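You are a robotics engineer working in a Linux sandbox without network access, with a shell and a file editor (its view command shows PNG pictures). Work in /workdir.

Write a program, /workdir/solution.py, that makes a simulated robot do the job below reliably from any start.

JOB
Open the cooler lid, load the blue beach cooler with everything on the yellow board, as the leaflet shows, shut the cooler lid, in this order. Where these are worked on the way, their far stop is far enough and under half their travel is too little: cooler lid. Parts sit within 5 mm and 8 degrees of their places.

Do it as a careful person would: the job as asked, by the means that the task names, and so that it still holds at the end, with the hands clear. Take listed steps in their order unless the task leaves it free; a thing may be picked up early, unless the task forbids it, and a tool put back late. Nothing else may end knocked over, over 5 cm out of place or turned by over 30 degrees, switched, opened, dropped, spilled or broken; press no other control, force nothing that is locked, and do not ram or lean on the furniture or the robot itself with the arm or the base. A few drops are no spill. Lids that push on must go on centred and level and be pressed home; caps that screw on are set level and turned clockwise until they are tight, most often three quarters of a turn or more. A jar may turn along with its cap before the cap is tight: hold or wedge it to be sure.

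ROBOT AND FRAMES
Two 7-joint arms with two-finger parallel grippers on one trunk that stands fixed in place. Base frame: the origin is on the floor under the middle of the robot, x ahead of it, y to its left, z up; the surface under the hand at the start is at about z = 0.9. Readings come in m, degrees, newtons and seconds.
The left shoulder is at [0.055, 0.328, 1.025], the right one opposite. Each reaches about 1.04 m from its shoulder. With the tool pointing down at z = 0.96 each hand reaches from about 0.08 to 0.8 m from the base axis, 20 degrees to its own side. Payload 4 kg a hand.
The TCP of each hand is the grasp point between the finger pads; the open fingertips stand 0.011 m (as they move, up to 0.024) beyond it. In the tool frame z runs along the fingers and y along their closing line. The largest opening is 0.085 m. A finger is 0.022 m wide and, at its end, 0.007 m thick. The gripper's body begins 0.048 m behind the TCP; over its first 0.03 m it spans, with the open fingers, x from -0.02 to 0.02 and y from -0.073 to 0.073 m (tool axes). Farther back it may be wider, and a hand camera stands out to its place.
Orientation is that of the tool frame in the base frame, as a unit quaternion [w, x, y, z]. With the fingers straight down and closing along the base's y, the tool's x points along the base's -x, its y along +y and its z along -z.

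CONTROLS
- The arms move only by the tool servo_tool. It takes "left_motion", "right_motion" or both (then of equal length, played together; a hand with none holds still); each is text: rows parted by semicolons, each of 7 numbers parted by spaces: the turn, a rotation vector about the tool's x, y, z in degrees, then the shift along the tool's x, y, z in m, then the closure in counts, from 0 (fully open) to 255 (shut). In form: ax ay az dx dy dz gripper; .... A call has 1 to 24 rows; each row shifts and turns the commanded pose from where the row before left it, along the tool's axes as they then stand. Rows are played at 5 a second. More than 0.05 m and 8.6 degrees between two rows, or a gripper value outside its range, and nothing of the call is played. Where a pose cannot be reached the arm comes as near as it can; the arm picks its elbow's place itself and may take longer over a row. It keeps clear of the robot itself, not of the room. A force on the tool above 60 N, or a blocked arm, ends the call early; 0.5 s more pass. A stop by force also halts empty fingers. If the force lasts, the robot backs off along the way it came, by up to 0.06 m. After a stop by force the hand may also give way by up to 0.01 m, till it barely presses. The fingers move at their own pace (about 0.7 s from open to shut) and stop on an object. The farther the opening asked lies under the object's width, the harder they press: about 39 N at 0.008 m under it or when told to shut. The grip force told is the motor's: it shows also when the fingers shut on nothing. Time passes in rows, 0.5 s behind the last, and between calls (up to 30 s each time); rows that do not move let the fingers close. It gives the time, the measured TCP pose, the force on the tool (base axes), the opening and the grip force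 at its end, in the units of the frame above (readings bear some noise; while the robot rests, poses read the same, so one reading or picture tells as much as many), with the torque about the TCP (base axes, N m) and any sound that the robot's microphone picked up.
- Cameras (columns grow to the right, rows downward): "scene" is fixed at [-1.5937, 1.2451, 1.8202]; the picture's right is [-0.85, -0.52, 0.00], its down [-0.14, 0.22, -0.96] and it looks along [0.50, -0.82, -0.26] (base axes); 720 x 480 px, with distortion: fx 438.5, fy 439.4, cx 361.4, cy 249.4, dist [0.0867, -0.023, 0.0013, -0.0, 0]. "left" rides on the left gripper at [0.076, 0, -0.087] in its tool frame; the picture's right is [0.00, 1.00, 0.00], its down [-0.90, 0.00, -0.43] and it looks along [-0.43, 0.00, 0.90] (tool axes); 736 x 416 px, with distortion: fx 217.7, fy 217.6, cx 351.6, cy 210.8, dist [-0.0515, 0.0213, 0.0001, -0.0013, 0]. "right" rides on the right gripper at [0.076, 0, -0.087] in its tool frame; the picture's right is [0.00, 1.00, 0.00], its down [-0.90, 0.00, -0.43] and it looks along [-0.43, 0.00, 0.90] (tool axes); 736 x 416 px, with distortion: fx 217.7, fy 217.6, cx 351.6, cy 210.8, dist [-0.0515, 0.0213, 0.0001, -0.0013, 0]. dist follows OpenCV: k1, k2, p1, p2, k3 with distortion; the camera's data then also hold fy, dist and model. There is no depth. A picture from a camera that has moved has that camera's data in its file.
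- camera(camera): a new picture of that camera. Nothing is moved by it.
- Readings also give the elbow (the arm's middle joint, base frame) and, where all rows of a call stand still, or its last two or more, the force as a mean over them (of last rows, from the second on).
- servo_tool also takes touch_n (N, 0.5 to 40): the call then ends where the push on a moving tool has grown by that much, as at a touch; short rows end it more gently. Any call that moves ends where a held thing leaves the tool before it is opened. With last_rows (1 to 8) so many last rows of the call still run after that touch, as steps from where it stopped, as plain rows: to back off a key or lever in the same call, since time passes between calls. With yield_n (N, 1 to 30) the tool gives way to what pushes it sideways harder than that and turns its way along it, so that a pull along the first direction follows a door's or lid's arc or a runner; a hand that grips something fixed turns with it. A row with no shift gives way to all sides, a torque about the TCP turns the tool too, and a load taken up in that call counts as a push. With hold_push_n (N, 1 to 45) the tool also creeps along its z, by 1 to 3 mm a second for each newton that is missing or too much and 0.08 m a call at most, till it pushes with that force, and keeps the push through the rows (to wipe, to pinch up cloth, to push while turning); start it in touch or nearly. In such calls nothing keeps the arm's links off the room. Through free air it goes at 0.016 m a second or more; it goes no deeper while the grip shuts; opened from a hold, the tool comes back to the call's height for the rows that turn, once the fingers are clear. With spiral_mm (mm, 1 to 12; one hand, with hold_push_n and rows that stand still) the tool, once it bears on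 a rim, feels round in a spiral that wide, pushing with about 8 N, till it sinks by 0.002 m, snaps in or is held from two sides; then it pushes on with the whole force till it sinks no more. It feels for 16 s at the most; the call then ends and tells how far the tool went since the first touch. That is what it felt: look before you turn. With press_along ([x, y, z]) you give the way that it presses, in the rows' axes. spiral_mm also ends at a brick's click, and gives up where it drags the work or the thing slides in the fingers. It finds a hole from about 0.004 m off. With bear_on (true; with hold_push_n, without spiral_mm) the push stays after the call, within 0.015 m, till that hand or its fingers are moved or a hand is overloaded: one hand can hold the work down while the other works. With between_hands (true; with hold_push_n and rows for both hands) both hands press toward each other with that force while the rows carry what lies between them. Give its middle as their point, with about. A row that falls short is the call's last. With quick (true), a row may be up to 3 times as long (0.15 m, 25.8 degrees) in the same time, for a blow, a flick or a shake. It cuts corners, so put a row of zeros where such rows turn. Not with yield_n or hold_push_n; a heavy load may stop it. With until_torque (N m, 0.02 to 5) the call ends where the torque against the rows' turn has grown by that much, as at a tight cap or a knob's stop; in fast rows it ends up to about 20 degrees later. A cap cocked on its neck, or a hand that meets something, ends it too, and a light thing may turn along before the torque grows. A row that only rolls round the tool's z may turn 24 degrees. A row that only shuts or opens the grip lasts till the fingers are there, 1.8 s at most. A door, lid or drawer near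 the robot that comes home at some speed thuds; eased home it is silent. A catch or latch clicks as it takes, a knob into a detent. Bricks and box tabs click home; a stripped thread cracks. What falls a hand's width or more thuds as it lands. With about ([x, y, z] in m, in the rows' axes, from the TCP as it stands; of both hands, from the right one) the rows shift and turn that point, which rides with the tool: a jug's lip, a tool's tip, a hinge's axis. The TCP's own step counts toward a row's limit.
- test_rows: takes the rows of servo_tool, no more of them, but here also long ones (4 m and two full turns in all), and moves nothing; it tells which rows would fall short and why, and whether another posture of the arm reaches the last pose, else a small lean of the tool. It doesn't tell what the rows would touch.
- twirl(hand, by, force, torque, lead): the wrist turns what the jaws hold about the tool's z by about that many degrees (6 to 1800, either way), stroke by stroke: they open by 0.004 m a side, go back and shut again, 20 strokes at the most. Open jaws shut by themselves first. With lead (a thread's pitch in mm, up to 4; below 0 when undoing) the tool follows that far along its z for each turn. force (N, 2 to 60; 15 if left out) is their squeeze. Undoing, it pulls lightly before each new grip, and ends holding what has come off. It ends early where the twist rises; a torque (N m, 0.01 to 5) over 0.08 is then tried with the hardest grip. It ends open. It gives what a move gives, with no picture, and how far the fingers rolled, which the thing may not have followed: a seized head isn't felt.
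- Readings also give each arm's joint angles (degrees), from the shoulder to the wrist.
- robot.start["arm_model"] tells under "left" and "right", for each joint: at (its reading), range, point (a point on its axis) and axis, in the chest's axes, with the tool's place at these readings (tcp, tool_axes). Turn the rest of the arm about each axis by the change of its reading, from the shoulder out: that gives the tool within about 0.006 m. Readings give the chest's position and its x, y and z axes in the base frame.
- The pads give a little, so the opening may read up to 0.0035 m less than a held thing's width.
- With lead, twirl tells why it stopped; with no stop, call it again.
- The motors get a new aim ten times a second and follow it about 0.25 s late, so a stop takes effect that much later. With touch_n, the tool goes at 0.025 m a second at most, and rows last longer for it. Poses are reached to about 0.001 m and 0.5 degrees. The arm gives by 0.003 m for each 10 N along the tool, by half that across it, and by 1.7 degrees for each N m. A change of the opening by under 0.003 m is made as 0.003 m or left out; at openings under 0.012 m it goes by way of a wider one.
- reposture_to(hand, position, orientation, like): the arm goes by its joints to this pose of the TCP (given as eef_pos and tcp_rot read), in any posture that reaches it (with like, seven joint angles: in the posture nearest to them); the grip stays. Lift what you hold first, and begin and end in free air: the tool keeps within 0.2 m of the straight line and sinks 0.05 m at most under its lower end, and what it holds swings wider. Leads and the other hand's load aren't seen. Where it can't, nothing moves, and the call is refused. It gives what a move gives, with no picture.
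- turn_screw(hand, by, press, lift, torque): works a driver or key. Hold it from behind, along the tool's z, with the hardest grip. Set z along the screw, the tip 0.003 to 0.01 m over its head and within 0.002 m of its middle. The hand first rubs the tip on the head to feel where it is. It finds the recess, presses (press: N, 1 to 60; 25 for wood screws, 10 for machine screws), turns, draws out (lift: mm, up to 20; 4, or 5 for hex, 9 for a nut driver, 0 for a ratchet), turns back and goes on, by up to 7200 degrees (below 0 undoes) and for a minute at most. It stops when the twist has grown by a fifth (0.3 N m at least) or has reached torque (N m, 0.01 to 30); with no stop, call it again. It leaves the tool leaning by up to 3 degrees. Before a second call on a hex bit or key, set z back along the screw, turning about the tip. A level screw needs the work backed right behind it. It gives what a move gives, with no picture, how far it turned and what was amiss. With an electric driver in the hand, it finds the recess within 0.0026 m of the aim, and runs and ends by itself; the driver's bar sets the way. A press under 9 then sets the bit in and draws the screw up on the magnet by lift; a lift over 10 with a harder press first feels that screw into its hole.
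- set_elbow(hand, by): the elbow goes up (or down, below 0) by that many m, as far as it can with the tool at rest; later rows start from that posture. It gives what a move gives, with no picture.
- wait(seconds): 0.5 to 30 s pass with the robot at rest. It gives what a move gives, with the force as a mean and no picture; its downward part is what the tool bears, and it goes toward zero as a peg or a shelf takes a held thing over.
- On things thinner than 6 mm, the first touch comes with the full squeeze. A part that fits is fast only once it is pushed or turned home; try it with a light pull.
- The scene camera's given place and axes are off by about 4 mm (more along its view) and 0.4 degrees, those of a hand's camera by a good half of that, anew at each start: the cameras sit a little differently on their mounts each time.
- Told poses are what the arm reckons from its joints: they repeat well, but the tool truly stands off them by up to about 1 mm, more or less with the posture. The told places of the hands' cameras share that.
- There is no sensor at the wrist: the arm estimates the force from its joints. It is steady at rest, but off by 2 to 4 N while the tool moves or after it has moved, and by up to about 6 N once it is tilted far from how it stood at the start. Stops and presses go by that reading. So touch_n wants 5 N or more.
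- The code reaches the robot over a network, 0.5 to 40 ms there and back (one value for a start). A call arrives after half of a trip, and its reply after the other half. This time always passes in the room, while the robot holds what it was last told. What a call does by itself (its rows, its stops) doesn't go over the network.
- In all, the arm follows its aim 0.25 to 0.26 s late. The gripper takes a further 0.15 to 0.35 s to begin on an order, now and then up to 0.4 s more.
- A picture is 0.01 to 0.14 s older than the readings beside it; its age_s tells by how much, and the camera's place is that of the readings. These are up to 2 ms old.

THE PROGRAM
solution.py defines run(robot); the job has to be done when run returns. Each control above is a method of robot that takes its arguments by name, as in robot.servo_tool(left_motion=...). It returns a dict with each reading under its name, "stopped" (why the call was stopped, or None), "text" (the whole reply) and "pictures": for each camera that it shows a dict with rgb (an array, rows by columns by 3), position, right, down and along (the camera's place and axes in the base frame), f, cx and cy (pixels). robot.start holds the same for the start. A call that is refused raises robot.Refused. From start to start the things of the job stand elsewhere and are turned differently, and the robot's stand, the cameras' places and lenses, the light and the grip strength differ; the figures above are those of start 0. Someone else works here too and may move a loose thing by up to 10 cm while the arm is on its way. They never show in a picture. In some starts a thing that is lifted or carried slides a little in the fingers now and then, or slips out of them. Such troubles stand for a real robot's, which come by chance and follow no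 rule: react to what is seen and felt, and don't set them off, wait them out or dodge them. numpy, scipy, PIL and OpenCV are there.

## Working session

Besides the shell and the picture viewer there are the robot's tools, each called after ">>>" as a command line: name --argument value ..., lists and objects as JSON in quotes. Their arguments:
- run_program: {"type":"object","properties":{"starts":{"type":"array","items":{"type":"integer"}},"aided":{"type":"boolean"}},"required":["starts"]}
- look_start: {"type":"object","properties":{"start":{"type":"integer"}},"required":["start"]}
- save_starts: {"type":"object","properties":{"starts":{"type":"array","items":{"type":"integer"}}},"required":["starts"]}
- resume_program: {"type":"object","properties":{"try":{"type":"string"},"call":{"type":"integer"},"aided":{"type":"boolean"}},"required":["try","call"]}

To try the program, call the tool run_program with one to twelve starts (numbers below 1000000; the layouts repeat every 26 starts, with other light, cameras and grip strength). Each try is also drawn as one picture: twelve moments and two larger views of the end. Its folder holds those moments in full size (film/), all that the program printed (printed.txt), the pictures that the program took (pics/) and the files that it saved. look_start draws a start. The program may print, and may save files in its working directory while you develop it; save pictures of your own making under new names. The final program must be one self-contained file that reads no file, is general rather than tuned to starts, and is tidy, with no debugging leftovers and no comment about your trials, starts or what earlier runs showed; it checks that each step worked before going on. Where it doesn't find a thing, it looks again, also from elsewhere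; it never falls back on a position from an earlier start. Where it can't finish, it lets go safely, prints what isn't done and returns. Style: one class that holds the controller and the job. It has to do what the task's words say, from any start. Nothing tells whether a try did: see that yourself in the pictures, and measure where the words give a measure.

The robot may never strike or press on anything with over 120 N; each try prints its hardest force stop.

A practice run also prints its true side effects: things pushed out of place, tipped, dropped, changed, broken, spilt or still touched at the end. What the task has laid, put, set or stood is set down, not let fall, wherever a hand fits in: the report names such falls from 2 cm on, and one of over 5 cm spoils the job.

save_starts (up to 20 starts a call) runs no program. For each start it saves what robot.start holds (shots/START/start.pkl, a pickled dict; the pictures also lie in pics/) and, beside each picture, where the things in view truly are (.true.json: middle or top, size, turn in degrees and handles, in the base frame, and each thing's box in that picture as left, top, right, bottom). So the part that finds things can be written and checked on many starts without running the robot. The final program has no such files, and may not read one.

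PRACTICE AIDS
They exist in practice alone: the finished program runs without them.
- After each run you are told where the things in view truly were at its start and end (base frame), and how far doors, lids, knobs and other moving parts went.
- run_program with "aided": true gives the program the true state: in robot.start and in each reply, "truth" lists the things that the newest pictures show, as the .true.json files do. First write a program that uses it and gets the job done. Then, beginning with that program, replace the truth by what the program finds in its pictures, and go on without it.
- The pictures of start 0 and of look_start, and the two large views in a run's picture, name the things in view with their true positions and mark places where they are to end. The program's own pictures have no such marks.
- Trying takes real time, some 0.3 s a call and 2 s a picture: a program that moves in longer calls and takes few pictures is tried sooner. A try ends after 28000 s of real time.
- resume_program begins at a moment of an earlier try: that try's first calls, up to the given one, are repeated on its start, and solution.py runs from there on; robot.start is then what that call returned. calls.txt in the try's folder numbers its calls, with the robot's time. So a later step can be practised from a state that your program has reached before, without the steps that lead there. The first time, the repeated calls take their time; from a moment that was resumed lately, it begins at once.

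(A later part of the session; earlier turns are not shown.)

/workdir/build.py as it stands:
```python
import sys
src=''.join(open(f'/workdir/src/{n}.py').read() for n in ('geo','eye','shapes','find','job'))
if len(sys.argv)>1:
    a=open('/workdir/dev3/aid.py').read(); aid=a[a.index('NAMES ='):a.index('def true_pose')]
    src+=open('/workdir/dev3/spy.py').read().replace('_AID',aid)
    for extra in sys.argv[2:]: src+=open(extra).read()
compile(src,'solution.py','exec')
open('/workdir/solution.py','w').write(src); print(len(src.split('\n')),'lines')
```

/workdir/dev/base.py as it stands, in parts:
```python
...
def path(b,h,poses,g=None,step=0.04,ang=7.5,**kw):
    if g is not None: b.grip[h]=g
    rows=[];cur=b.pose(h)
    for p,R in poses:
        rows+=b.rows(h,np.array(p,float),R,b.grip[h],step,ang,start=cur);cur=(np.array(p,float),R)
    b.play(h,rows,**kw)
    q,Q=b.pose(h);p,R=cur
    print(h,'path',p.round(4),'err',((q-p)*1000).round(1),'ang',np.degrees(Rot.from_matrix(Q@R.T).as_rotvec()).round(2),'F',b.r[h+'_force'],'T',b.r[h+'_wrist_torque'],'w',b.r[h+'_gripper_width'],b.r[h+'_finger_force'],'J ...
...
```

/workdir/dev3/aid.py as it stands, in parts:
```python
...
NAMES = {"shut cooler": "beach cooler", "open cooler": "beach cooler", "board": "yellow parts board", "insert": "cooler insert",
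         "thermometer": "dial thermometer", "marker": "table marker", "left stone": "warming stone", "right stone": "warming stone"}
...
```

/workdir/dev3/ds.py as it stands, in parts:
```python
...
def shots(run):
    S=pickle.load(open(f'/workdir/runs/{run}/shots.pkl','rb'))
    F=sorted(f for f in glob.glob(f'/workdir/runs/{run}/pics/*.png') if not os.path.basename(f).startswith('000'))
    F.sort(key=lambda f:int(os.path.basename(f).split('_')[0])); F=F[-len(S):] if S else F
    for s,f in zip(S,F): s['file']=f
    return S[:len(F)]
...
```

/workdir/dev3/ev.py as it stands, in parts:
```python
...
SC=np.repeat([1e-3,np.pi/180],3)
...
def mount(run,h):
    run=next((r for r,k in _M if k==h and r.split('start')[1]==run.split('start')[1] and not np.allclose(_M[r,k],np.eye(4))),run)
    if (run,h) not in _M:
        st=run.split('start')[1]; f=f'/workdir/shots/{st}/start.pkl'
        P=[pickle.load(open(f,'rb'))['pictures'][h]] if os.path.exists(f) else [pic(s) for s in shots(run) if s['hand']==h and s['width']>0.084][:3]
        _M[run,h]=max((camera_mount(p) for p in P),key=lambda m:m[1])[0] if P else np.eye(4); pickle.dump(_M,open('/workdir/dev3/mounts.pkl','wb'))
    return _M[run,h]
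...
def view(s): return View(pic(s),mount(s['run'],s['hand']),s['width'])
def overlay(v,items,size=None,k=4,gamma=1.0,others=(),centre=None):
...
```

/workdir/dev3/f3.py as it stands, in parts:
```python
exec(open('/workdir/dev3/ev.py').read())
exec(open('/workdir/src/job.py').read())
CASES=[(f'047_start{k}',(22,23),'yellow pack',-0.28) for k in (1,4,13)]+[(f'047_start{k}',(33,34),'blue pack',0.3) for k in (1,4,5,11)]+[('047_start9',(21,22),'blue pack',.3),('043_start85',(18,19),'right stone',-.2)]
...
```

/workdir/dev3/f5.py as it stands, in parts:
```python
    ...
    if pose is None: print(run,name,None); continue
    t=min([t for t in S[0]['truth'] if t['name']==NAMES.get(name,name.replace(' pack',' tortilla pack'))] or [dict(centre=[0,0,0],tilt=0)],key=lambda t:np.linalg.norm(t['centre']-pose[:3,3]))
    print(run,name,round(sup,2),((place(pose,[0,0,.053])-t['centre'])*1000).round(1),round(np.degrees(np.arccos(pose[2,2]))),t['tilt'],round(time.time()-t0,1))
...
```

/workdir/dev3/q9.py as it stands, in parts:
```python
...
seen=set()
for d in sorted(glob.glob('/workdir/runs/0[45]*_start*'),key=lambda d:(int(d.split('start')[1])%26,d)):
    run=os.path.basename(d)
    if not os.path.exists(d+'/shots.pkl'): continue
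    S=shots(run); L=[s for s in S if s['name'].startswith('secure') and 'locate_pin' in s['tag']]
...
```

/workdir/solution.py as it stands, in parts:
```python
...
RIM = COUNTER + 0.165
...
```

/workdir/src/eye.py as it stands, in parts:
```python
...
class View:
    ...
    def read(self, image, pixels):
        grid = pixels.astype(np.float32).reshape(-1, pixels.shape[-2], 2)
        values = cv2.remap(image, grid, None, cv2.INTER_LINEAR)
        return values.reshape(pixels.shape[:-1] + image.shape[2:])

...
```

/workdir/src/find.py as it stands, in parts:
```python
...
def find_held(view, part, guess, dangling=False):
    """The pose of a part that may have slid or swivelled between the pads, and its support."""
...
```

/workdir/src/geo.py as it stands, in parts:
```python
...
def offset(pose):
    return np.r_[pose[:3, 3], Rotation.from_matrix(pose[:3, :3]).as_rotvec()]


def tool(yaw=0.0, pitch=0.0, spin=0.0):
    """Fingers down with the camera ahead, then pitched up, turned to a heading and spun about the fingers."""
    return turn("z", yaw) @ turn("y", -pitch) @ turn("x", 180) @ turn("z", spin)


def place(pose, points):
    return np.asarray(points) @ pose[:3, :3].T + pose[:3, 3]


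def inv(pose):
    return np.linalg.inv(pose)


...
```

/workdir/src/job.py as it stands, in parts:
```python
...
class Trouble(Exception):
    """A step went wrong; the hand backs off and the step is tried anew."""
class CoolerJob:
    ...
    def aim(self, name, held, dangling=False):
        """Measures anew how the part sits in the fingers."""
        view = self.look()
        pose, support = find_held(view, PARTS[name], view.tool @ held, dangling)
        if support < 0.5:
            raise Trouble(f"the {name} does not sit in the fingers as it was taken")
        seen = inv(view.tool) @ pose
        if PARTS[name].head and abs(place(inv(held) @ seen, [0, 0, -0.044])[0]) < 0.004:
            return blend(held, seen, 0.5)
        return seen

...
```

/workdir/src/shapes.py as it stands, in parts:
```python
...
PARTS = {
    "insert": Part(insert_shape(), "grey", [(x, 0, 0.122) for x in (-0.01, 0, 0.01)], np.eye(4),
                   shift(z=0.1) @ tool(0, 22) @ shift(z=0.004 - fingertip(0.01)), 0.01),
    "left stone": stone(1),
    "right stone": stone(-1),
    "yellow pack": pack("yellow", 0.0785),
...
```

```bash
cd /workdir && cat src/geo.py src/eye.py
```

```text
"""Opens the beach cooler, loads it from the yellow board as the leaflet shows, and shuts it.

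Things are found by matching models of their edges with the pictures of the hand cameras.
Poses are 4 x 4 matrices in the base frame, in metres; angles are in degrees.
"""
from contextlib import suppress
from dataclasses import dataclass
from itertools import product

import cv2
import numpy as np
from scipy.spatial.transform import Rotation

COUNTER = 0.900
BOARD = COUNTER + 0.012
RIM = COUNTER + 0.165
FLOOR = COUNTER + 0.018
OPENING = 0.0852


def shift(x=0.0, y=0.0, z=0.0):
    pose = np.eye(4)
    pose[:3, 3] = x, y, z
    return pose


def turn(axis, degrees):
    pose = np.eye(4)
    pose[:3, :3] = Rotation.from_euler(axis, degrees, degrees=True).as_matrix()
    return pose


def nudge(change):
    """The pose of a shift (m) and a rotation vector (radians), given as six numbers."""
    pose = shift(*change[:3])
    pose[:3, :3] = Rotation.from_rotvec(change[3:]).as_matrix()
    return pose


def offset(pose):
    return np.r_[pose[:3, 3], Rotation.from_matrix(pose[:3, :3]).as_rotvec()]


def tool(yaw=0.0, pitch=0.0, spin=0.0):
    """Fingers down with the camera ahead, then pitched up, turned to a heading and spun about the fingers."""
    return turn("z", yaw) @ turn("y", -pitch) @ turn("x", 180) @ turn("z", spin)


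def place(pose, points):
    return np.asarray(points) @ pose[:3, :3].T + pose[:3, 3]


def inv(pose):
    return np.linalg.inv(pose)


def heading(pose):
    return np.degrees(np.arctan2(pose[1, 0], pose[0, 0]))


def wrap(angle, period=360.0):
    return (angle + period / 2) % period - period / 2


def gap(a, b):
    change = offset(inv(a) @ b)
    return np.linalg.norm(change[:3]), np.degrees(np.linalg.norm(change[3:]))


def blend(a, b, share):
    return a @ nudge(share * offset(inv(a) @ b))


def at_height(pose, z):
    return shift(z=z - pose[2, 3]) @ pose


def plumbed(pose):
    """The tool's pose, turned the short way until the fingers point down and a little ahead."""
    fingers, wanted = pose[:3, 2], tool(0, 15)[:3, 2]
    turned = pose.copy()
    turned[:3, :3] = Rotation.from_rotvec(unit(np.cross(fingers, wanted)) * np.arccos(min(fingers @ wanted, 1))).as_matrix() @ pose[:3, :3]
    return turned


def unit(vectors):
    return vectors / (np.linalg.norm(vectors, axis=-1, keepdims=True) + 1e-12)


def fingertip(width):
    """How far the fingertips stand beyond the grasp point at this opening."""
    return 0.011 + 0.93 * (np.sqrt(0.05715 ** 2 - (0.0376 - (OPENING - width) / 2) ** 2) - 0.043)


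CAMERA = shift(0.0757, 0, -0.0875) @ turn("y", -25.5) @ turn("z", 90)
# Ranges of hue and of saturation.
TINTS = {"red": (-25, 18, 0.45, 1), "orange": (12, 37, 0.35, 1), "yellow": (37, 62, 0.45, 1), "green": (66, 160, 0.35, 1),
         "blue": (195, 260, 0.3, 1), "grey": (0, 360, 0, 0.42)}


class Shape:
    """A rigid thing made of convex prisms: their edges are looked for, their faces hide what lies behind."""

    def __init__(self):
        self.ends, self.sides = np.zeros((0, 2, 3)), np.zeros((0, 2, 3))
        self.sharp, self.owner, self.solids = np.zeros(0, bool), np.zeros(0, int), []

    def edges(self, a, b, one, other, sharp, owner=-1):
        a, b, one, other = np.broadcast_arrays(a, b, one, other)
        self.ends = np.concatenate([self.ends, np.stack([a, b], 1)])
        self.sides = np.concatenate([self.sides, np.stack([one, other], 1)])
        self.sharp = np.r_[self.sharp, np.broadcast_to(sharp, len(a))]
        self.owner = np.r_[self.owner, np.full(len(a), owner)]
        return self

    def drawn(self, outline, z, frame=np.eye(4)):
        ring = place(frame, np.c_[outline, np.full(len(outline), z)])
        return self.edges(ring, np.roll(ring, -1, 0), frame[:3, 2], frame[:3, 2], True)

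    def prism(self, outline, low, high, frame=np.eye(4), seen=True, hides=True):
        bottom, top = (place(frame, np.c_[outline, np.full(len(outline), z)]) for z in (low, high))
        up = frame[:3, 2]
        walls = unit(np.cross(np.roll(top, -1, 0) - top, up))
        owner = len(self.solids) if hides else -1
        if seen:
            self.edges(top, np.roll(top, -1, 0), walls, up, True, owner)
            self.edges(bottom, np.roll(bottom, -1, 0), walls, -up, True, owner)
            before = np.roll(walls, 1, 0)
            self.edges(bottom, top, walls, before, (walls * before).sum(1) < 0.5, owner)
        if hides:
            normals = np.r_[walls, [up, -up]]
            self.solids.append((normals, (normals * np.r_[top, top[:1], bottom[:1]]).sum(1) + 0.0002))
        return self

    def box(self, x, y, z, **options):
        return self.prism([(x[0], y[0]), (x[1], y[0]), (x[1], y[1]), (x[0], y[1])], *z, **options)

    def covers(self, eye, points, owners=None):
        """Which points lie behind or inside a solid, seen from the eye (all in the shape's frame)."""
        hidden = np.zeros(len(points), bool)
        for index, (normals, levels) in enumerate(self.solids):
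            height = points @ normals.T - levels
            climb = normals @ eye - levels - height
            with np.errstate(divide="ignore", invalid="ignore"):
                cut = -height / climb
            enter = np.where(climb < 0, cut, 0).max(1, initial=0)
            leave = np.where(climb >= 0, cut, 1).min(1, initial=1)
            hidden |= (enter < leave) & (owners != index)
        return hidden

    def outline(self, eye, pitch):
        """Points along the edges that show from the eye, their directions, and the outward side of silhouettes."""
        facing = (self.sides * (eye - self.ends[:, :1])).sum(2) > 0
        rim = facing[:, 0] != facing[:, 1]
        chosen = np.flatnonzero(rim | (self.sharp & facing[:, 0]))
        a, b = self.ends[chosen, 0], self.ends[chosen, 1]
        rays = a - eye
        extent = np.cumsum(np.linalg.norm(np.cross(b - a, unit(rays)), axis=1) / np.linalg.norm((a + b) / 2 - eye, axis=1))
        marks = np.arange(pitch / 2, extent[-1], pitch) if len(extent) else np.zeros(0)
        edge = np.searchsorted(extent, marks)
        start = np.r_[0, extent][edge]
        points = a[edge] + (b - a)[edge] * ((marks - start) / (extent[edge] - start))[:, None]
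        keep = ~self.covers(eye, points, self.owner[chosen][edge])
        outward = self.sides[chosen].sum(1) * rim[chosen, None]
        return points[keep], unit(b - a)[edge[keep]], outward[edge[keep]]


def circle(radius, x=0.0, y=0.0, count=24):
    angles = np.arange(count) * 2 * np.pi / count
    return np.c_[x + radius * np.cos(angles), y + radius * np.sin(angles)]


def rounded(x, y, radius):
    quarter = circle(radius, x - radius, y - radius, 16)[:5]
    return np.concatenate([quarter, quarter[::-1] * [-1, 1], -quarter, quarter[::-1] * [1, -1]])


class View:
    """A picture of a hand's camera, with the means to compare shapes with it."""

    def __init__(self, picture, mount, opening):
        self.pose = shift(*picture["position"])
        axes = np.array([picture["right"], picture["down"], picture["along"]]).T
        self.pose[:3, :3] = Rotation.from_matrix(axes).as_matrix()
        self.tool = self.pose @ inv(CAMERA)
        self.pose = self.pose @ mount
        self.focal = np.array([picture["f"], picture.get("fy", picture["f"])])
        self.centre = np.array([picture["cx"], picture["cy"]])
        self.lens = np.array(picture.get("dist", np.zeros(5)), float)
        self.rgb = cv2.GaussianBlur(picture["rgb"].astype(np.float32), (0, 0), 0.6)
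        self.hsv, self.tints = cv2.cvtColor(self.rgb, cv2.COLOR_RGB2HSV), {}
        dx, dy = (cv2.Sobel(self.rgb, cv2.CV_32F, *order, scale=1 / 8) for order in ((1, 0), (0, 1)))
        xx, yy, xy = (dx * dx).mean(2), (dy * dy).mean(2), (dx * dy).mean(2)
        energy = xx + yy
        self.grain = np.dstack([xx - yy, 2 * xy]) / (0.5 * (energy + cv2.dilate(energy, np.ones((3, 3)))) + 6)[..., None]
        self.free = np.ones(energy.shape, np.float32)
        self.free[[0, 1, -2, -1]] = self.free[:, [0, 1, -2, -1]] = 0
        if opening is not None:
            share = np.clip(opening / OPENING, 0, 1)
            half = share * FINGERS[0] + (1 - share) * FINGERS[1]
            outline = self.project(place(self.tool, np.r_[half, half[::-1] * [1, -1, 1]]))
            cv2.fillPoly(self.free, [outline.round().astype(np.int32)], 0)
            self.free = cv2.erode(self.free, np.ones((7, 7)))

    def project(self, points):
        local = (points - self.pose[:3, 3]) @ self.pose[:3, :3]
        depth = np.maximum(local[..., 2], 1e-3)
        x, y = np.clip(local[..., 0] / depth, -3, 3), np.clip(local[..., 1] / depth, -3, 3)
        k1, k2, p1, p2, k3 = self.lens
        r = x * x + y * y
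        gain = 1 + r * (k1 + r * (k2 + r * k3))
        bent = x * gain + 2 * p1 * x * y + p2 * (r + 2 * x * x), y * gain + p1 * (r + 2 * y * y) + 2 * p2 * x * y
        return np.stack(bent, -1) * self.focal + self.centre

    def read(self, image, pixels):
        grid = pixels.astype(np.float32).reshape(-1, pixels.shape[-2], 2)
        values = cv2.remap(image, grid, None, cv2.INTER_LINEAR)
        return values.reshape(pixels.shape[:-1] + image.shape[2:])

    def tint(self, colour):
        """Where the picture has this colour."""
        if colour not in self.tints:
            first, last, least, most = TINTS[colour]
            hue, saturation, value = cv2.split(self.hsv)
            inside = ((hue - first) % 360 < last - first) & (least <= saturation) & (saturation <= most) & (value > 12)
            self.tints[colour] = inside * self.free
        return self.tints[colour]

    def normals(self, points, along):
        ahead = unit(self.project(points + 0.0005 * along) - self.project(points))
        return ahead[:, ::-1] * [1, -1]

    def outline(self, shape, pose, pitch, others=()):
        """The shape's edge points that this picture can show, in the base frame, and their normals in the picture."""
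        eye = self.pose[:3, 3]
        points, along, outward = shape.outline(place(inv(pose), eye), pitch / self.focal[0])
        points, along, outward = place(pose, points), along @ pose[:3, :3].T, outward @ pose[:3, :3].T
        keep = self.read(self.free, self.project(points)) > 0.9 if len(points) else np.zeros(0, bool)
        for other, where in others:
            keep &= ~other.covers(place(inv(where), eye), place(inv(where), points))
        return points[keep], self.normals(points[keep], along[keep])

    def nearest_edges(self, pixels, normals, reach):
        """How far along each normal the nearest good edge of that direction lies, and how good it is."""
        steps = np.arange(-reach - 1, reach + 1.01, 0.5)
        lines = pixels[:, None] + steps[:, None] * normals[:, None]
        aside = normals[:, None, ::-1] * [1, -1]
        profile = sum(self.read(self.rgb, lines + k * aside) for k in (-1, 0, 1)) / 3
        slope = np.linalg.norm(profile[:, 2:] - profile[:, :-2], axis=2)
        before, here, after = slope[:, :-2], slope[:, 1:-1], slope[:, 2:]
        doubled = np.c_[normals[:, 0] ** 2 - normals[:, 1] ** 2, 2 * normals[:, 0] * normals[:, 1]]
        agreement = (self.read(self.grain, lines[:, 2:-2]) * doubled[:, None]).sum(2)
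        quality = np.where((here >= before) & (here > after), np.clip(agreement, 0, 1), 0)
        merit = quality * here ** 0.3 * np.exp(-(steps[2:-2] / reach) ** 2)
        rows, best = np.arange(len(pixels)), merit.argmax(1)
        a, b, c = before[rows, best], here[rows, best], after[rows, best]
        fraction = np.clip(0.25 * (a - c) / np.minimum(a - 2 * b + c, -1e-6), -0.25, 0.25)
        return steps[2:-2][best] + fraction, quality[rows, best]


def lattice(x=0.0, y=0.0, z=0.0, step=0.002):
    axes = [np.arange(-int(half / step), int(half / step) + 1) * step for half in (x, y, z)]
    return np.stack(np.meshgrid(*axes), -1).reshape(-1, 3)


def search(views, shape, poses, shifts, others=(), pitch=5, blur=1.0, toll=0.0):
    """For each pose, the shift (base axes) at which the pictures' edges run most like the shape's; best first.

    The toll is what each metre of shift takes off the score."""
    fields = [cv2.GaussianBlur(view.grain * view.free[..., None], (0, 0), blur) for view in views]
    found = []
    for pose in poses:
        total, count = np.zeros(len(shifts)), 12
        for view, field in zip(views, fields):
            points, normals = view.outline(shape, pose, pitch, others)
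            if len(points):
                doubled = np.c_[normals[:, 0] ** 2 - normals[:, 1] ** 2, 2 * normals[:, 0] * normals[:, 1]]
                pixels = view.project((points + shifts[:, None]).astype(np.float32))
                total += (view.read(field, pixels) * doubled).sum((1, 2))
                count += len(points)
        scores = total / count - toll * np.linalg.norm(shifts, axis=1)
        found.append((scores.max(), shift(*shifts[scores.argmax()]) @ pose))
    return sorted(found, key=lambda item: -item[0])


def fit(views, shape, guess, spread, others=(), reaches=(3, 2, 1.5, 1.5), about=(0, 0, 0)):
    """Draws a shape onto the pictures' edges. The spread (mm and degrees, own axes) says how far it may go.

    Gives the pose and the share of the shape's visible edges that the pictures bear out."""
    scale, pivot = np.asarray(spread) * np.repeat([0.001, np.pi / 180], 3), shift(*about)
    change, support = np.zeros(6), 0.0

    def posed(amounts):
        return guess @ pivot @ nudge(amounts * scale) @ inv(pivot)

    for reach in reaches:
        pose = posed(change)
        slopes, misses, qualities = [], [], []
        for view in views:
            points, normals = view.outline(shape, pose, 2.5, others)
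            if len(points):
                pixels, local = view.project(points), place(inv(pose), points)
                moved = [view.project(place(posed(change + 1e-3 * axis), local)) for axis in np.eye(6)]
                slopes.append(((np.array(moved) - pixels) * normals).sum(2).T / 1e-3)
                miss, quality = view.nearest_edges(pixels, normals, reach)
                misses.append(miss)
                qualities.append(quality)
        if sum(map(len, misses)) < 12:
            return guess, 0.0
        slopes, misses, qualities = map(np.concatenate, (slopes, misses, qualities))
        step = np.zeros(6)
        for width in (reach, reach / 2, reach / 3, reach / 3):
            weights = qualities / (1 + ((misses - slopes @ step) / width) ** 2) ** 2
            step = np.linalg.solve(slopes.T * weights @ slopes + np.eye(6), slopes.T @ (weights * misses) - change)
        change += step
        support = np.mean(np.minimum(qualities / 0.5, 1) / (1 + (misses - slopes @ step) ** 4))
    return posed(change), support
```

```bash
cd /workdir && cat > dev3/q10.py <<'E'
exec(open('/workdir/dev3/ev.py').read())
run='058_start14'; S=shots(run); ims=[]
for i in (11,16):
    s=S[i]; s['run']=run; v=view(s); t=[t for t in s['truth'] if t['name']=='cooler insert'][0]; print(t)
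    part=PARTS['insert']; guess=v.tool@inv(part.hold)
    pose,sup=find_held(v,part,guess); print(i,sup,offset(inv(guess)@pose)/SC, place(pose,[0,0,t['size'][2]/2])-t['centre'])
    ims.append(overlay(v,[(part.shape,pose)],size=(736,416),k=1,centre=(368,208)))
cv2.imwrite('/workdir/v/a.png',np.hstack(ims))
E
python3 dev3/q10.py
```

```text
{'name': 'cooler insert', 'centre': [0.577, -0.204, 1.15], 'size': [0.245, 0.165, 0.122], 'yaw': -91.0, 'tilt': 0, 'foot_top_z': [1.089, 1.211]}
11 0.4978218996072186 [-1.4837  0.0414 -0.5643  0.1802  0.1932 -1.1865] [ 0.026   0.0003 -0.0004]
{'name': 'cooler insert', 'centre': [0.606, -0.205, 1.15], 'size': [0.245, 0.165, 0.122], 'yaw': -90.0, 'tilt': 0, 'foot_top_z': [1.087, 1.212]}
16 0.8543851886619405 [ 0.4855  0.2316 -0.2733 -0.0481  0.1915  0.1518] [-0.0006  0.0003 -0.0004]
```

View /workdir/v/a.png

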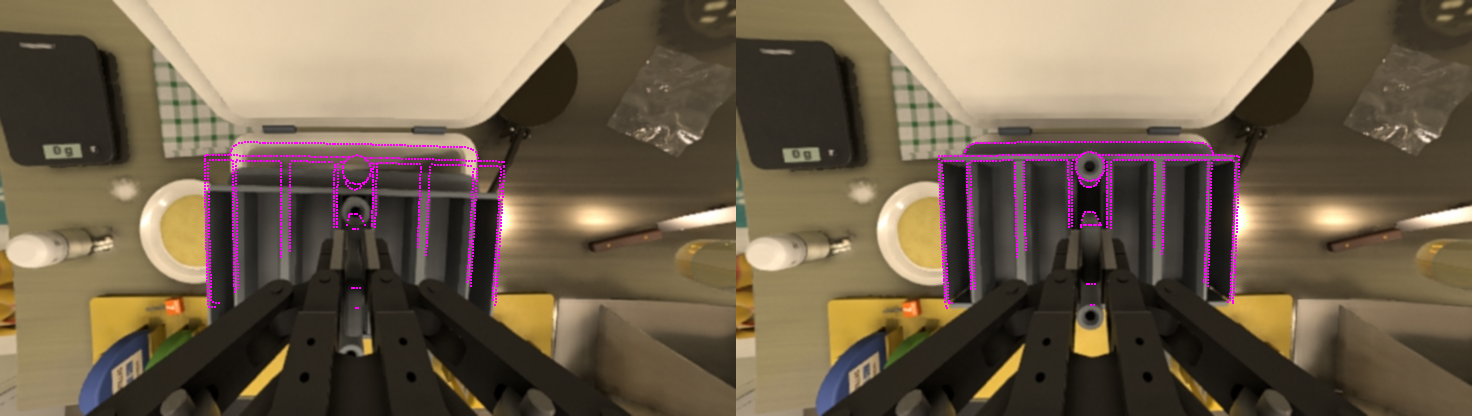

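```bash
cd /workdir && cat > dev3/q11.py <<'E'
exec(open('/workdir/dev3/ev.py').read())
from multiprocessing import Pool
def one(d):
    run=os.path.basename(d); out=[]
    if not os.path.exists(d+'/shots.pkl'): return out
    for i,s in enumerate(shots(run)):
        if not s['tag'].startswith('aim') or s['name'] not in PARTS: continue
        name=s['name']; part=PARTS[name]
        if part.head: continue
        s['run']=run; v=view(s); guess=v.tool@inv(part.hold)
        pose,sup=find_held(v,part,guess)
        c=[t for t in s['truth'] if t['name']==NAMES.get(name,name.replace(' pack',' tortilla pack'))]
        if not c: out.append((name,run,i,sup,-1)); continue
        t=min(c,key=lambda t:np.linalg.norm(np.array(t['centre'])-pose[:3,3]))
        out.append((name,run,i,sup,1000*np.linalg.norm(place(pose,[0,0,t['size'][2]/2])-t['centre'])))
    return out
D=[d for d in sorted(glob.glob('/workdir/runs/0[45]*_start*')) if os.path.basename(d)[:3] in('041','043','046','054','056','057','058')]
for d in D:
    if os.path.exists(d+'/shots.pkl'):
        for h in('left','right'): mount(os.path.basename(d),h)
with Pool(os.cpu_count()) as p: R=sum(p.map(one,D),[])
for kind in('insert','stone','pack'):
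    r=[x for x in R if kind in x[0]]; good=np.array([x[3] for x in r if 0<=x[4]<4]); print(kind,len(good),np.sort(good)[:8].round(2),np.median(good).round(2))
    for x in r:
        if not 0<=x[4]<4: print('   ',x[:3],round(x[3],2),round(x[4]))
E
nproc; time python3 dev3/q11.py
```

```text
2
insert 58 [0.8  0.8  0.81 0.81 0.81 0.81 0.82 0.82] 0.86
    ('insert', '058_start14', 11) 0.5 26
stone 109 [0.47 0.53 0.55 0.57 0.59 0.59 0.6  0.6 ] 0.72
    ('right stone', '041_start53', 18) 0.69 5
    ('left stone', '054_start130', 24) 0.75 13
    ('left stone', '056_start129', 18) 0.66 5
pack 208 [0.69 0.7  0.7  0.7  0.71 0.71 0.71 0.71] 0.78
    ('red pack', '041_start67', 42) 0.44 19
    ('green pack', '046_start100', 34) 0.45 17
real	0m20.501s
user	0m26.844s
sys	0m2.411s
```

```bash
cd /workdir && cat src/shapes.py; sed -n 1190p solution.py
```

```text
# Straight outlines of one open finger and of the palm, in the tool frame (two ends each).
FINGER_EDGES = np.array([
    (11.0, 49.4, 7.2, 11.0, 44.0, 7.1), (8.0, 42.1, 8.8, -8.0, 43.7, 12.5), (-11.0, 43.1, 5.4, -11.0, 43.0, -25.5),
    (11.0, 44.5, 2.9, 11.0, 44.5, -25.1), (11.0, 49.8, -5.4, 11.0, 49.7, -25.5), (11.0, 49.3, -26.9, 11.0, 45.7, -26.8),
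    (16.0, 31.4, -47.6, 16.0, 21.8, -58.9), (12.8, 70.9, -63.2, 12.8, 73.6, -42.4), (9.5, 15.8, -48.7, 9.5, 9.1, -48.7),
    (9.1, 7.2, -48.7, 9.1, 1.5, -50.3), (6.6, 68.8, -33.6, 6.6, 63.4, -31.7),
]) / 1000
# What one half of the gripper covers in the picture, open and shut.
FINGERS = np.array([
    [(11, 0, -48), (11, 26, -48), (-11, 43, -27), (-11, 43, 12), (11, 42, 10), (11, 56, 8), (13, 76, -34), (13, 76, -75)],
    [(11, 0, -48), (11, 0, -30), (-11, 0, -14), (-11, 0, 23), (11, 0, 21), (11, 14, 20), (13, 35, -21), (13, 68, -75)],
]) / 1000
ON_EDGE = turn("x", 90)
WALLS = (0.169, 0.191, 0.238, 0.272, 0.318, 0.352)  # of the holders, to either side of the board's middle


def finger_shape():
    ends = np.r_[FINGER_EDGES, FINGER_EDGES * [1, -1, 1, 1, -1, 1]]
    return Shape().edges(ends[:, :3], ends[:, 3:], [1, 0, 0], [1, 0, 0], True)


def lid_shape():
    shape = Shape().prism(rounded(0.1065, 0.144, 0.03), RIM + 0.005, RIM + 0.022).drawn(rounded(0.1025, 0.1425, 0.026), RIM + 0.0238)
    return shape.box((-0.1237, -0.1065), (-0.04, 0.04), (RIM + 0.0148, RIM + 0.0155))


def cooler_shape(shut):
    if shut:
        return lid_shape().prism(rounded(0.104, 0.144, 0.025), RIM - 0.036, RIM)
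    shape = Shape().prism(rounded(0.104, 0.144, 0.025), RIM - 0.036, RIM, hides=False).drawn(rounded(0.0856, 0.125, 0.014), RIM)
    for side in (1, -1):
        shape.box(sorted((0.0865 * side, 0.103 * side)), (-0.13, 0.13), (COUNTER, RIM - 0.001), seen=False)
        shape.box((-0.09, 0.09), sorted((0.126 * side, 0.143 * side)), (COUNTER, RIM - 0.001), seen=False)
    return shape


def board_shape():
    shape = Shape().prism(rounded(0.105, 0.46, 0.013), COUNTER, BOARD)
    for side in (1, -1):
        for y in WALLS:
            shape.box((-0.05, 0.05), (y * side - 0.0023, y * side + 0.0023), (BOARD, BOARD + 0.0325))
        shape.prism(circle(0.0085, 0, 0.41 * side, 12), BOARD, BOARD + 0.032)
    return shape


def insert_shape():
    shape = Shape().prism(rounded(0.0835, 0.1232, 0.0135), 0, 0.016).box((-0.0153, 0.0153), (-0.005, 0.005), (0.02, 0.122))
    for side in (1, -1):
        shape.box(sorted((0.0593 * side, 0.0633 * side)), (-0.122, 0.122), (0.016, 0.055))
        for y, half in ((0.0156, 0.0013), (0.0561, 0.0037), (0.0977, 0.0015), (0.1207, 0.0014)):
            shape.box((-0.0593, 0.0593), (y * side - half, y * side + half), (0.016, 0.055))
        shape.prism(circle(0.0089, 0.048 * side, 0, 12), 0.02, 0.096).drawn(circle(0.004, 0.048 * side, 0, 12), 0.096)
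    return shape


def stone_shape():
    shape = Shape().box((-0.0553, 0.0553), (-0.0067, 0.0067), (0, 0.0773))
    return shape.box((-0.0148, 0.0148), (-0.0065, 0.0065), (0.0773, 0.105))


def pack_shape():
    angles = np.linspace(-1.0, np.pi + 1.0, 28)
    return Shape().prism(np.c_[0.0574 * np.cos(angles), 0.0487 + 0.0574 * np.sin(angles)], -0.0126, 0.0126, ON_EDGE)


def labelled_pack_shape():
    label = [(-0.031, 0.0425), (0.031, 0.0425), (0.031, 0.0885), (-0.031, 0.0885)]
    return pack_shape().drawn(label, 0.013, ON_EDGE).drawn(label, 0.013, turn("z", 180) @ ON_EDGE)


def thermometer_shape():
    return Shape().prism(circle(0.0156), 0, 0.014).prism(circle(0.0028, count=12), -0.0432, 0)


def marker_shape():
    return Shape().box((-0.0055, 0.0055), (-0.0147, 0.0147), (0.0004, 0.0275)).prism(circle(0.0028, count=12), -0.0432, 0)


@dataclass
class Part:
    shape: Shape
    colour: str
    spots: np.ndarray  # points that show that colour from above
    seat: np.ndarray  # its place in the insert
    hold: np.ndarray  # the tool's pose in its frame as it is loaded
    width: float  # between the fingers
    holders: tuple = ()  # where along the board it may stand
    head: float = 0.0  # a pin's length above its stem


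def stone(side):
    spots = [(x, 0, 0.105 if abs(x) < 0.015 else 0.078) for x in (-0.045, -0.03, -0.008, 0.008, 0.03, 0.045)]
    hold = shift(z=0.089) @ tool(90 * side, 28) @ shift(z=-fingertip(0.03))
    return Part(stone_shape(), "grey", spots, shift(0, 0.1095 * side, 0.02), hold, 0.031, (0.18 * side, -0.18 * side))


def pack(colour, y):
    spots = place(ON_EDGE, np.c_[circle(0.057, 0, 0.0487, 36)[5:14], np.zeros(9)])
    hold = shift(z=0.0485) @ tool(0, 24) @ shift(z=-0.036 - fingertip(0.026))
    return Part(pack_shape(), colour, spots, shift(0, y, 0.02), hold, 0.026, (-0.335, -0.255, 0.255, 0.335))


def pin(shape, colour, tube, head, width, grasp):
    spots = [(0, y, head * share) for y in (-0.01, 0, 0.01) for share in (0.3, 0.8)]
    hold = shift(*grasp) @ tool(0, 24, 180) @ shift(z=-fingertip(width))
    return Part(shape, colour, spots, shift(tube, 0, 0.099), hold, width, head=head)


def rim_holds():
    """Holds on a pack with its y upward: cost, opening, and the tool's pose in its frame before and after shutting.

    One finger slants under the rim; shutting brings the pack in line with the fingers."""
    for around, aside, slant, depth in product(range(-105, 106, 15), (-25, 0, 25), (0, 15, 30, 42, 52), (0.026, 0.018)):
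        edge = MIDDLE @ turn("y", around) @ shift(0, -0.0126, 0.0574) @ turn("y", 180 + aside)
        sin, cos = np.sin(np.radians(slant)), np.cos(np.radians(slant))
        play = 0.003 + (0.003 + 0.0002 * abs(aside)) * sin
        opening = (0.0295 + depth * sin) / cos + play
        if opening < OPENING:
            ahead = shift(z=depth - fingertip(opening))
            yield (slant / 100 + abs(aside) / 200 - 40 * (depth - 0.026), opening,
                   edge @ turn("x", slant) @ shift(y=opening / 2 - play) @ ahead, edge @ shift(y=0.0126) @ ahead)


def handle_holds():
    """The same for a stone, which is taken by the sides of its handle."""
    for pitch, depth in product(range(-60, 61, 10), (0.003, 0, -0.003, -0.005)):
        hold = shift(z=0.093) @ tool(90, pitch) @ shift(z=depth - fingertip(0.03))
        yield 60 * (0.003 - depth), 0.046, hold, hold


# The leaflet's parts in the order of loading. A part's frame is under its foot, a pin's under its head.
PARTS = {
    "insert": Part(insert_shape(), "grey", [(x, 0, 0.122) for x in (-0.01, 0, 0.01)], np.eye(4),
                   shift(z=0.1) @ tool(0, 22) @ shift(z=0.004 - fingertip(0.01)), 0.01),
    "left stone": stone(1),
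    "right stone": stone(-1),
    "yellow pack": pack("yellow", 0.0785),
    "blue pack": pack("blue", 0.0355),
    "green pack": pack("green", -0.0785),
    "red pack": pack("red", -0.0355),
    "thermometer": pin(thermometer_shape(), "grey", 0.048, 0.014, 0.032, (0.002, 0, 0.004)),
    "marker": pin(marker_shape(), "orange", -0.048, 0.028, 0.030, (-0.0057, 0, 0.008)),
}
OPEN_COOLER, SHUT_COOLER, LID, TRAY = cooler_shape(False), cooler_shape(True), lid_shape(), board_shape()
LABELLED_PACK = labelled_pack_shape()
MIDDLE = shift(z=0.0487)  # of a stone or pack, in its frame
COOLER_BULK = Shape().box((-0.105, 0.105), (-0.145, 0.145), (COUNTER, RIM)).box((-0.145, 0), (-0.165, 0.165), (0.97, 1.03))
INSERT_BULK = Shape().box((-0.088, 0.088), (-0.128, 0.128), (0, 0.058))
HINGE = shift(0.107, 0, RIM + 0.001)
NEEDLE = 53  # the needle's heading on the upright dial, as the leaflet shows it
DIAL_HOLD = shift(0.008, 0, 0.011) @ tool(0, 24) @ shift(z=-fingertip(0.031))
        things += [np.max([abs(x) - 0.106, abs(y) - 0.146, z - RIM], 0), np.max([abs(x + 0.07) - 0.075, abs(y) - 0.16, abs(z - 1.0) - 0.03], 0)]
```

```bash
cd /workdir && python3 - <<'E'
p='src/job.py'; s=open(p).read()
s=s.replace('''        if support < 0.5:
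            raise Trouble(f"the {name} does not sit''','''        if support < (0.65 if name == "insert" else 0.58 if "pack" in name else 0.5):
            raise Trouble(f"the {name} does not sit''')
s=s.replace('''        things += [np.max([abs(x) - 0.106, abs(y) - 0.146, z - RIM], 0), np.max([abs(x + 0.07) - 0.075, abs(y) - 0.16, abs(z - 1.0) - 0.03], 0)]
''','''        things += [np.max([abs(x) - 0.106, abs(y) - 0.146, z - RIM], 0),
                   np.max([abs(x + 0.07) - 0.075, abs(y) - 0.16, abs(z - 1.0) - 0.03], 0)]
''')
open(p,'w').write(s)
E
python3 build.py; awk 'length>140{print FILENAME": "FNR": "length}' solution.py; cp solution.py src_old/solution_059.py; grep -n "truth\|open(\|pickle\|start [0-9]" solution.py
```

```text
1491 lines
932:    def is_open(self):
```

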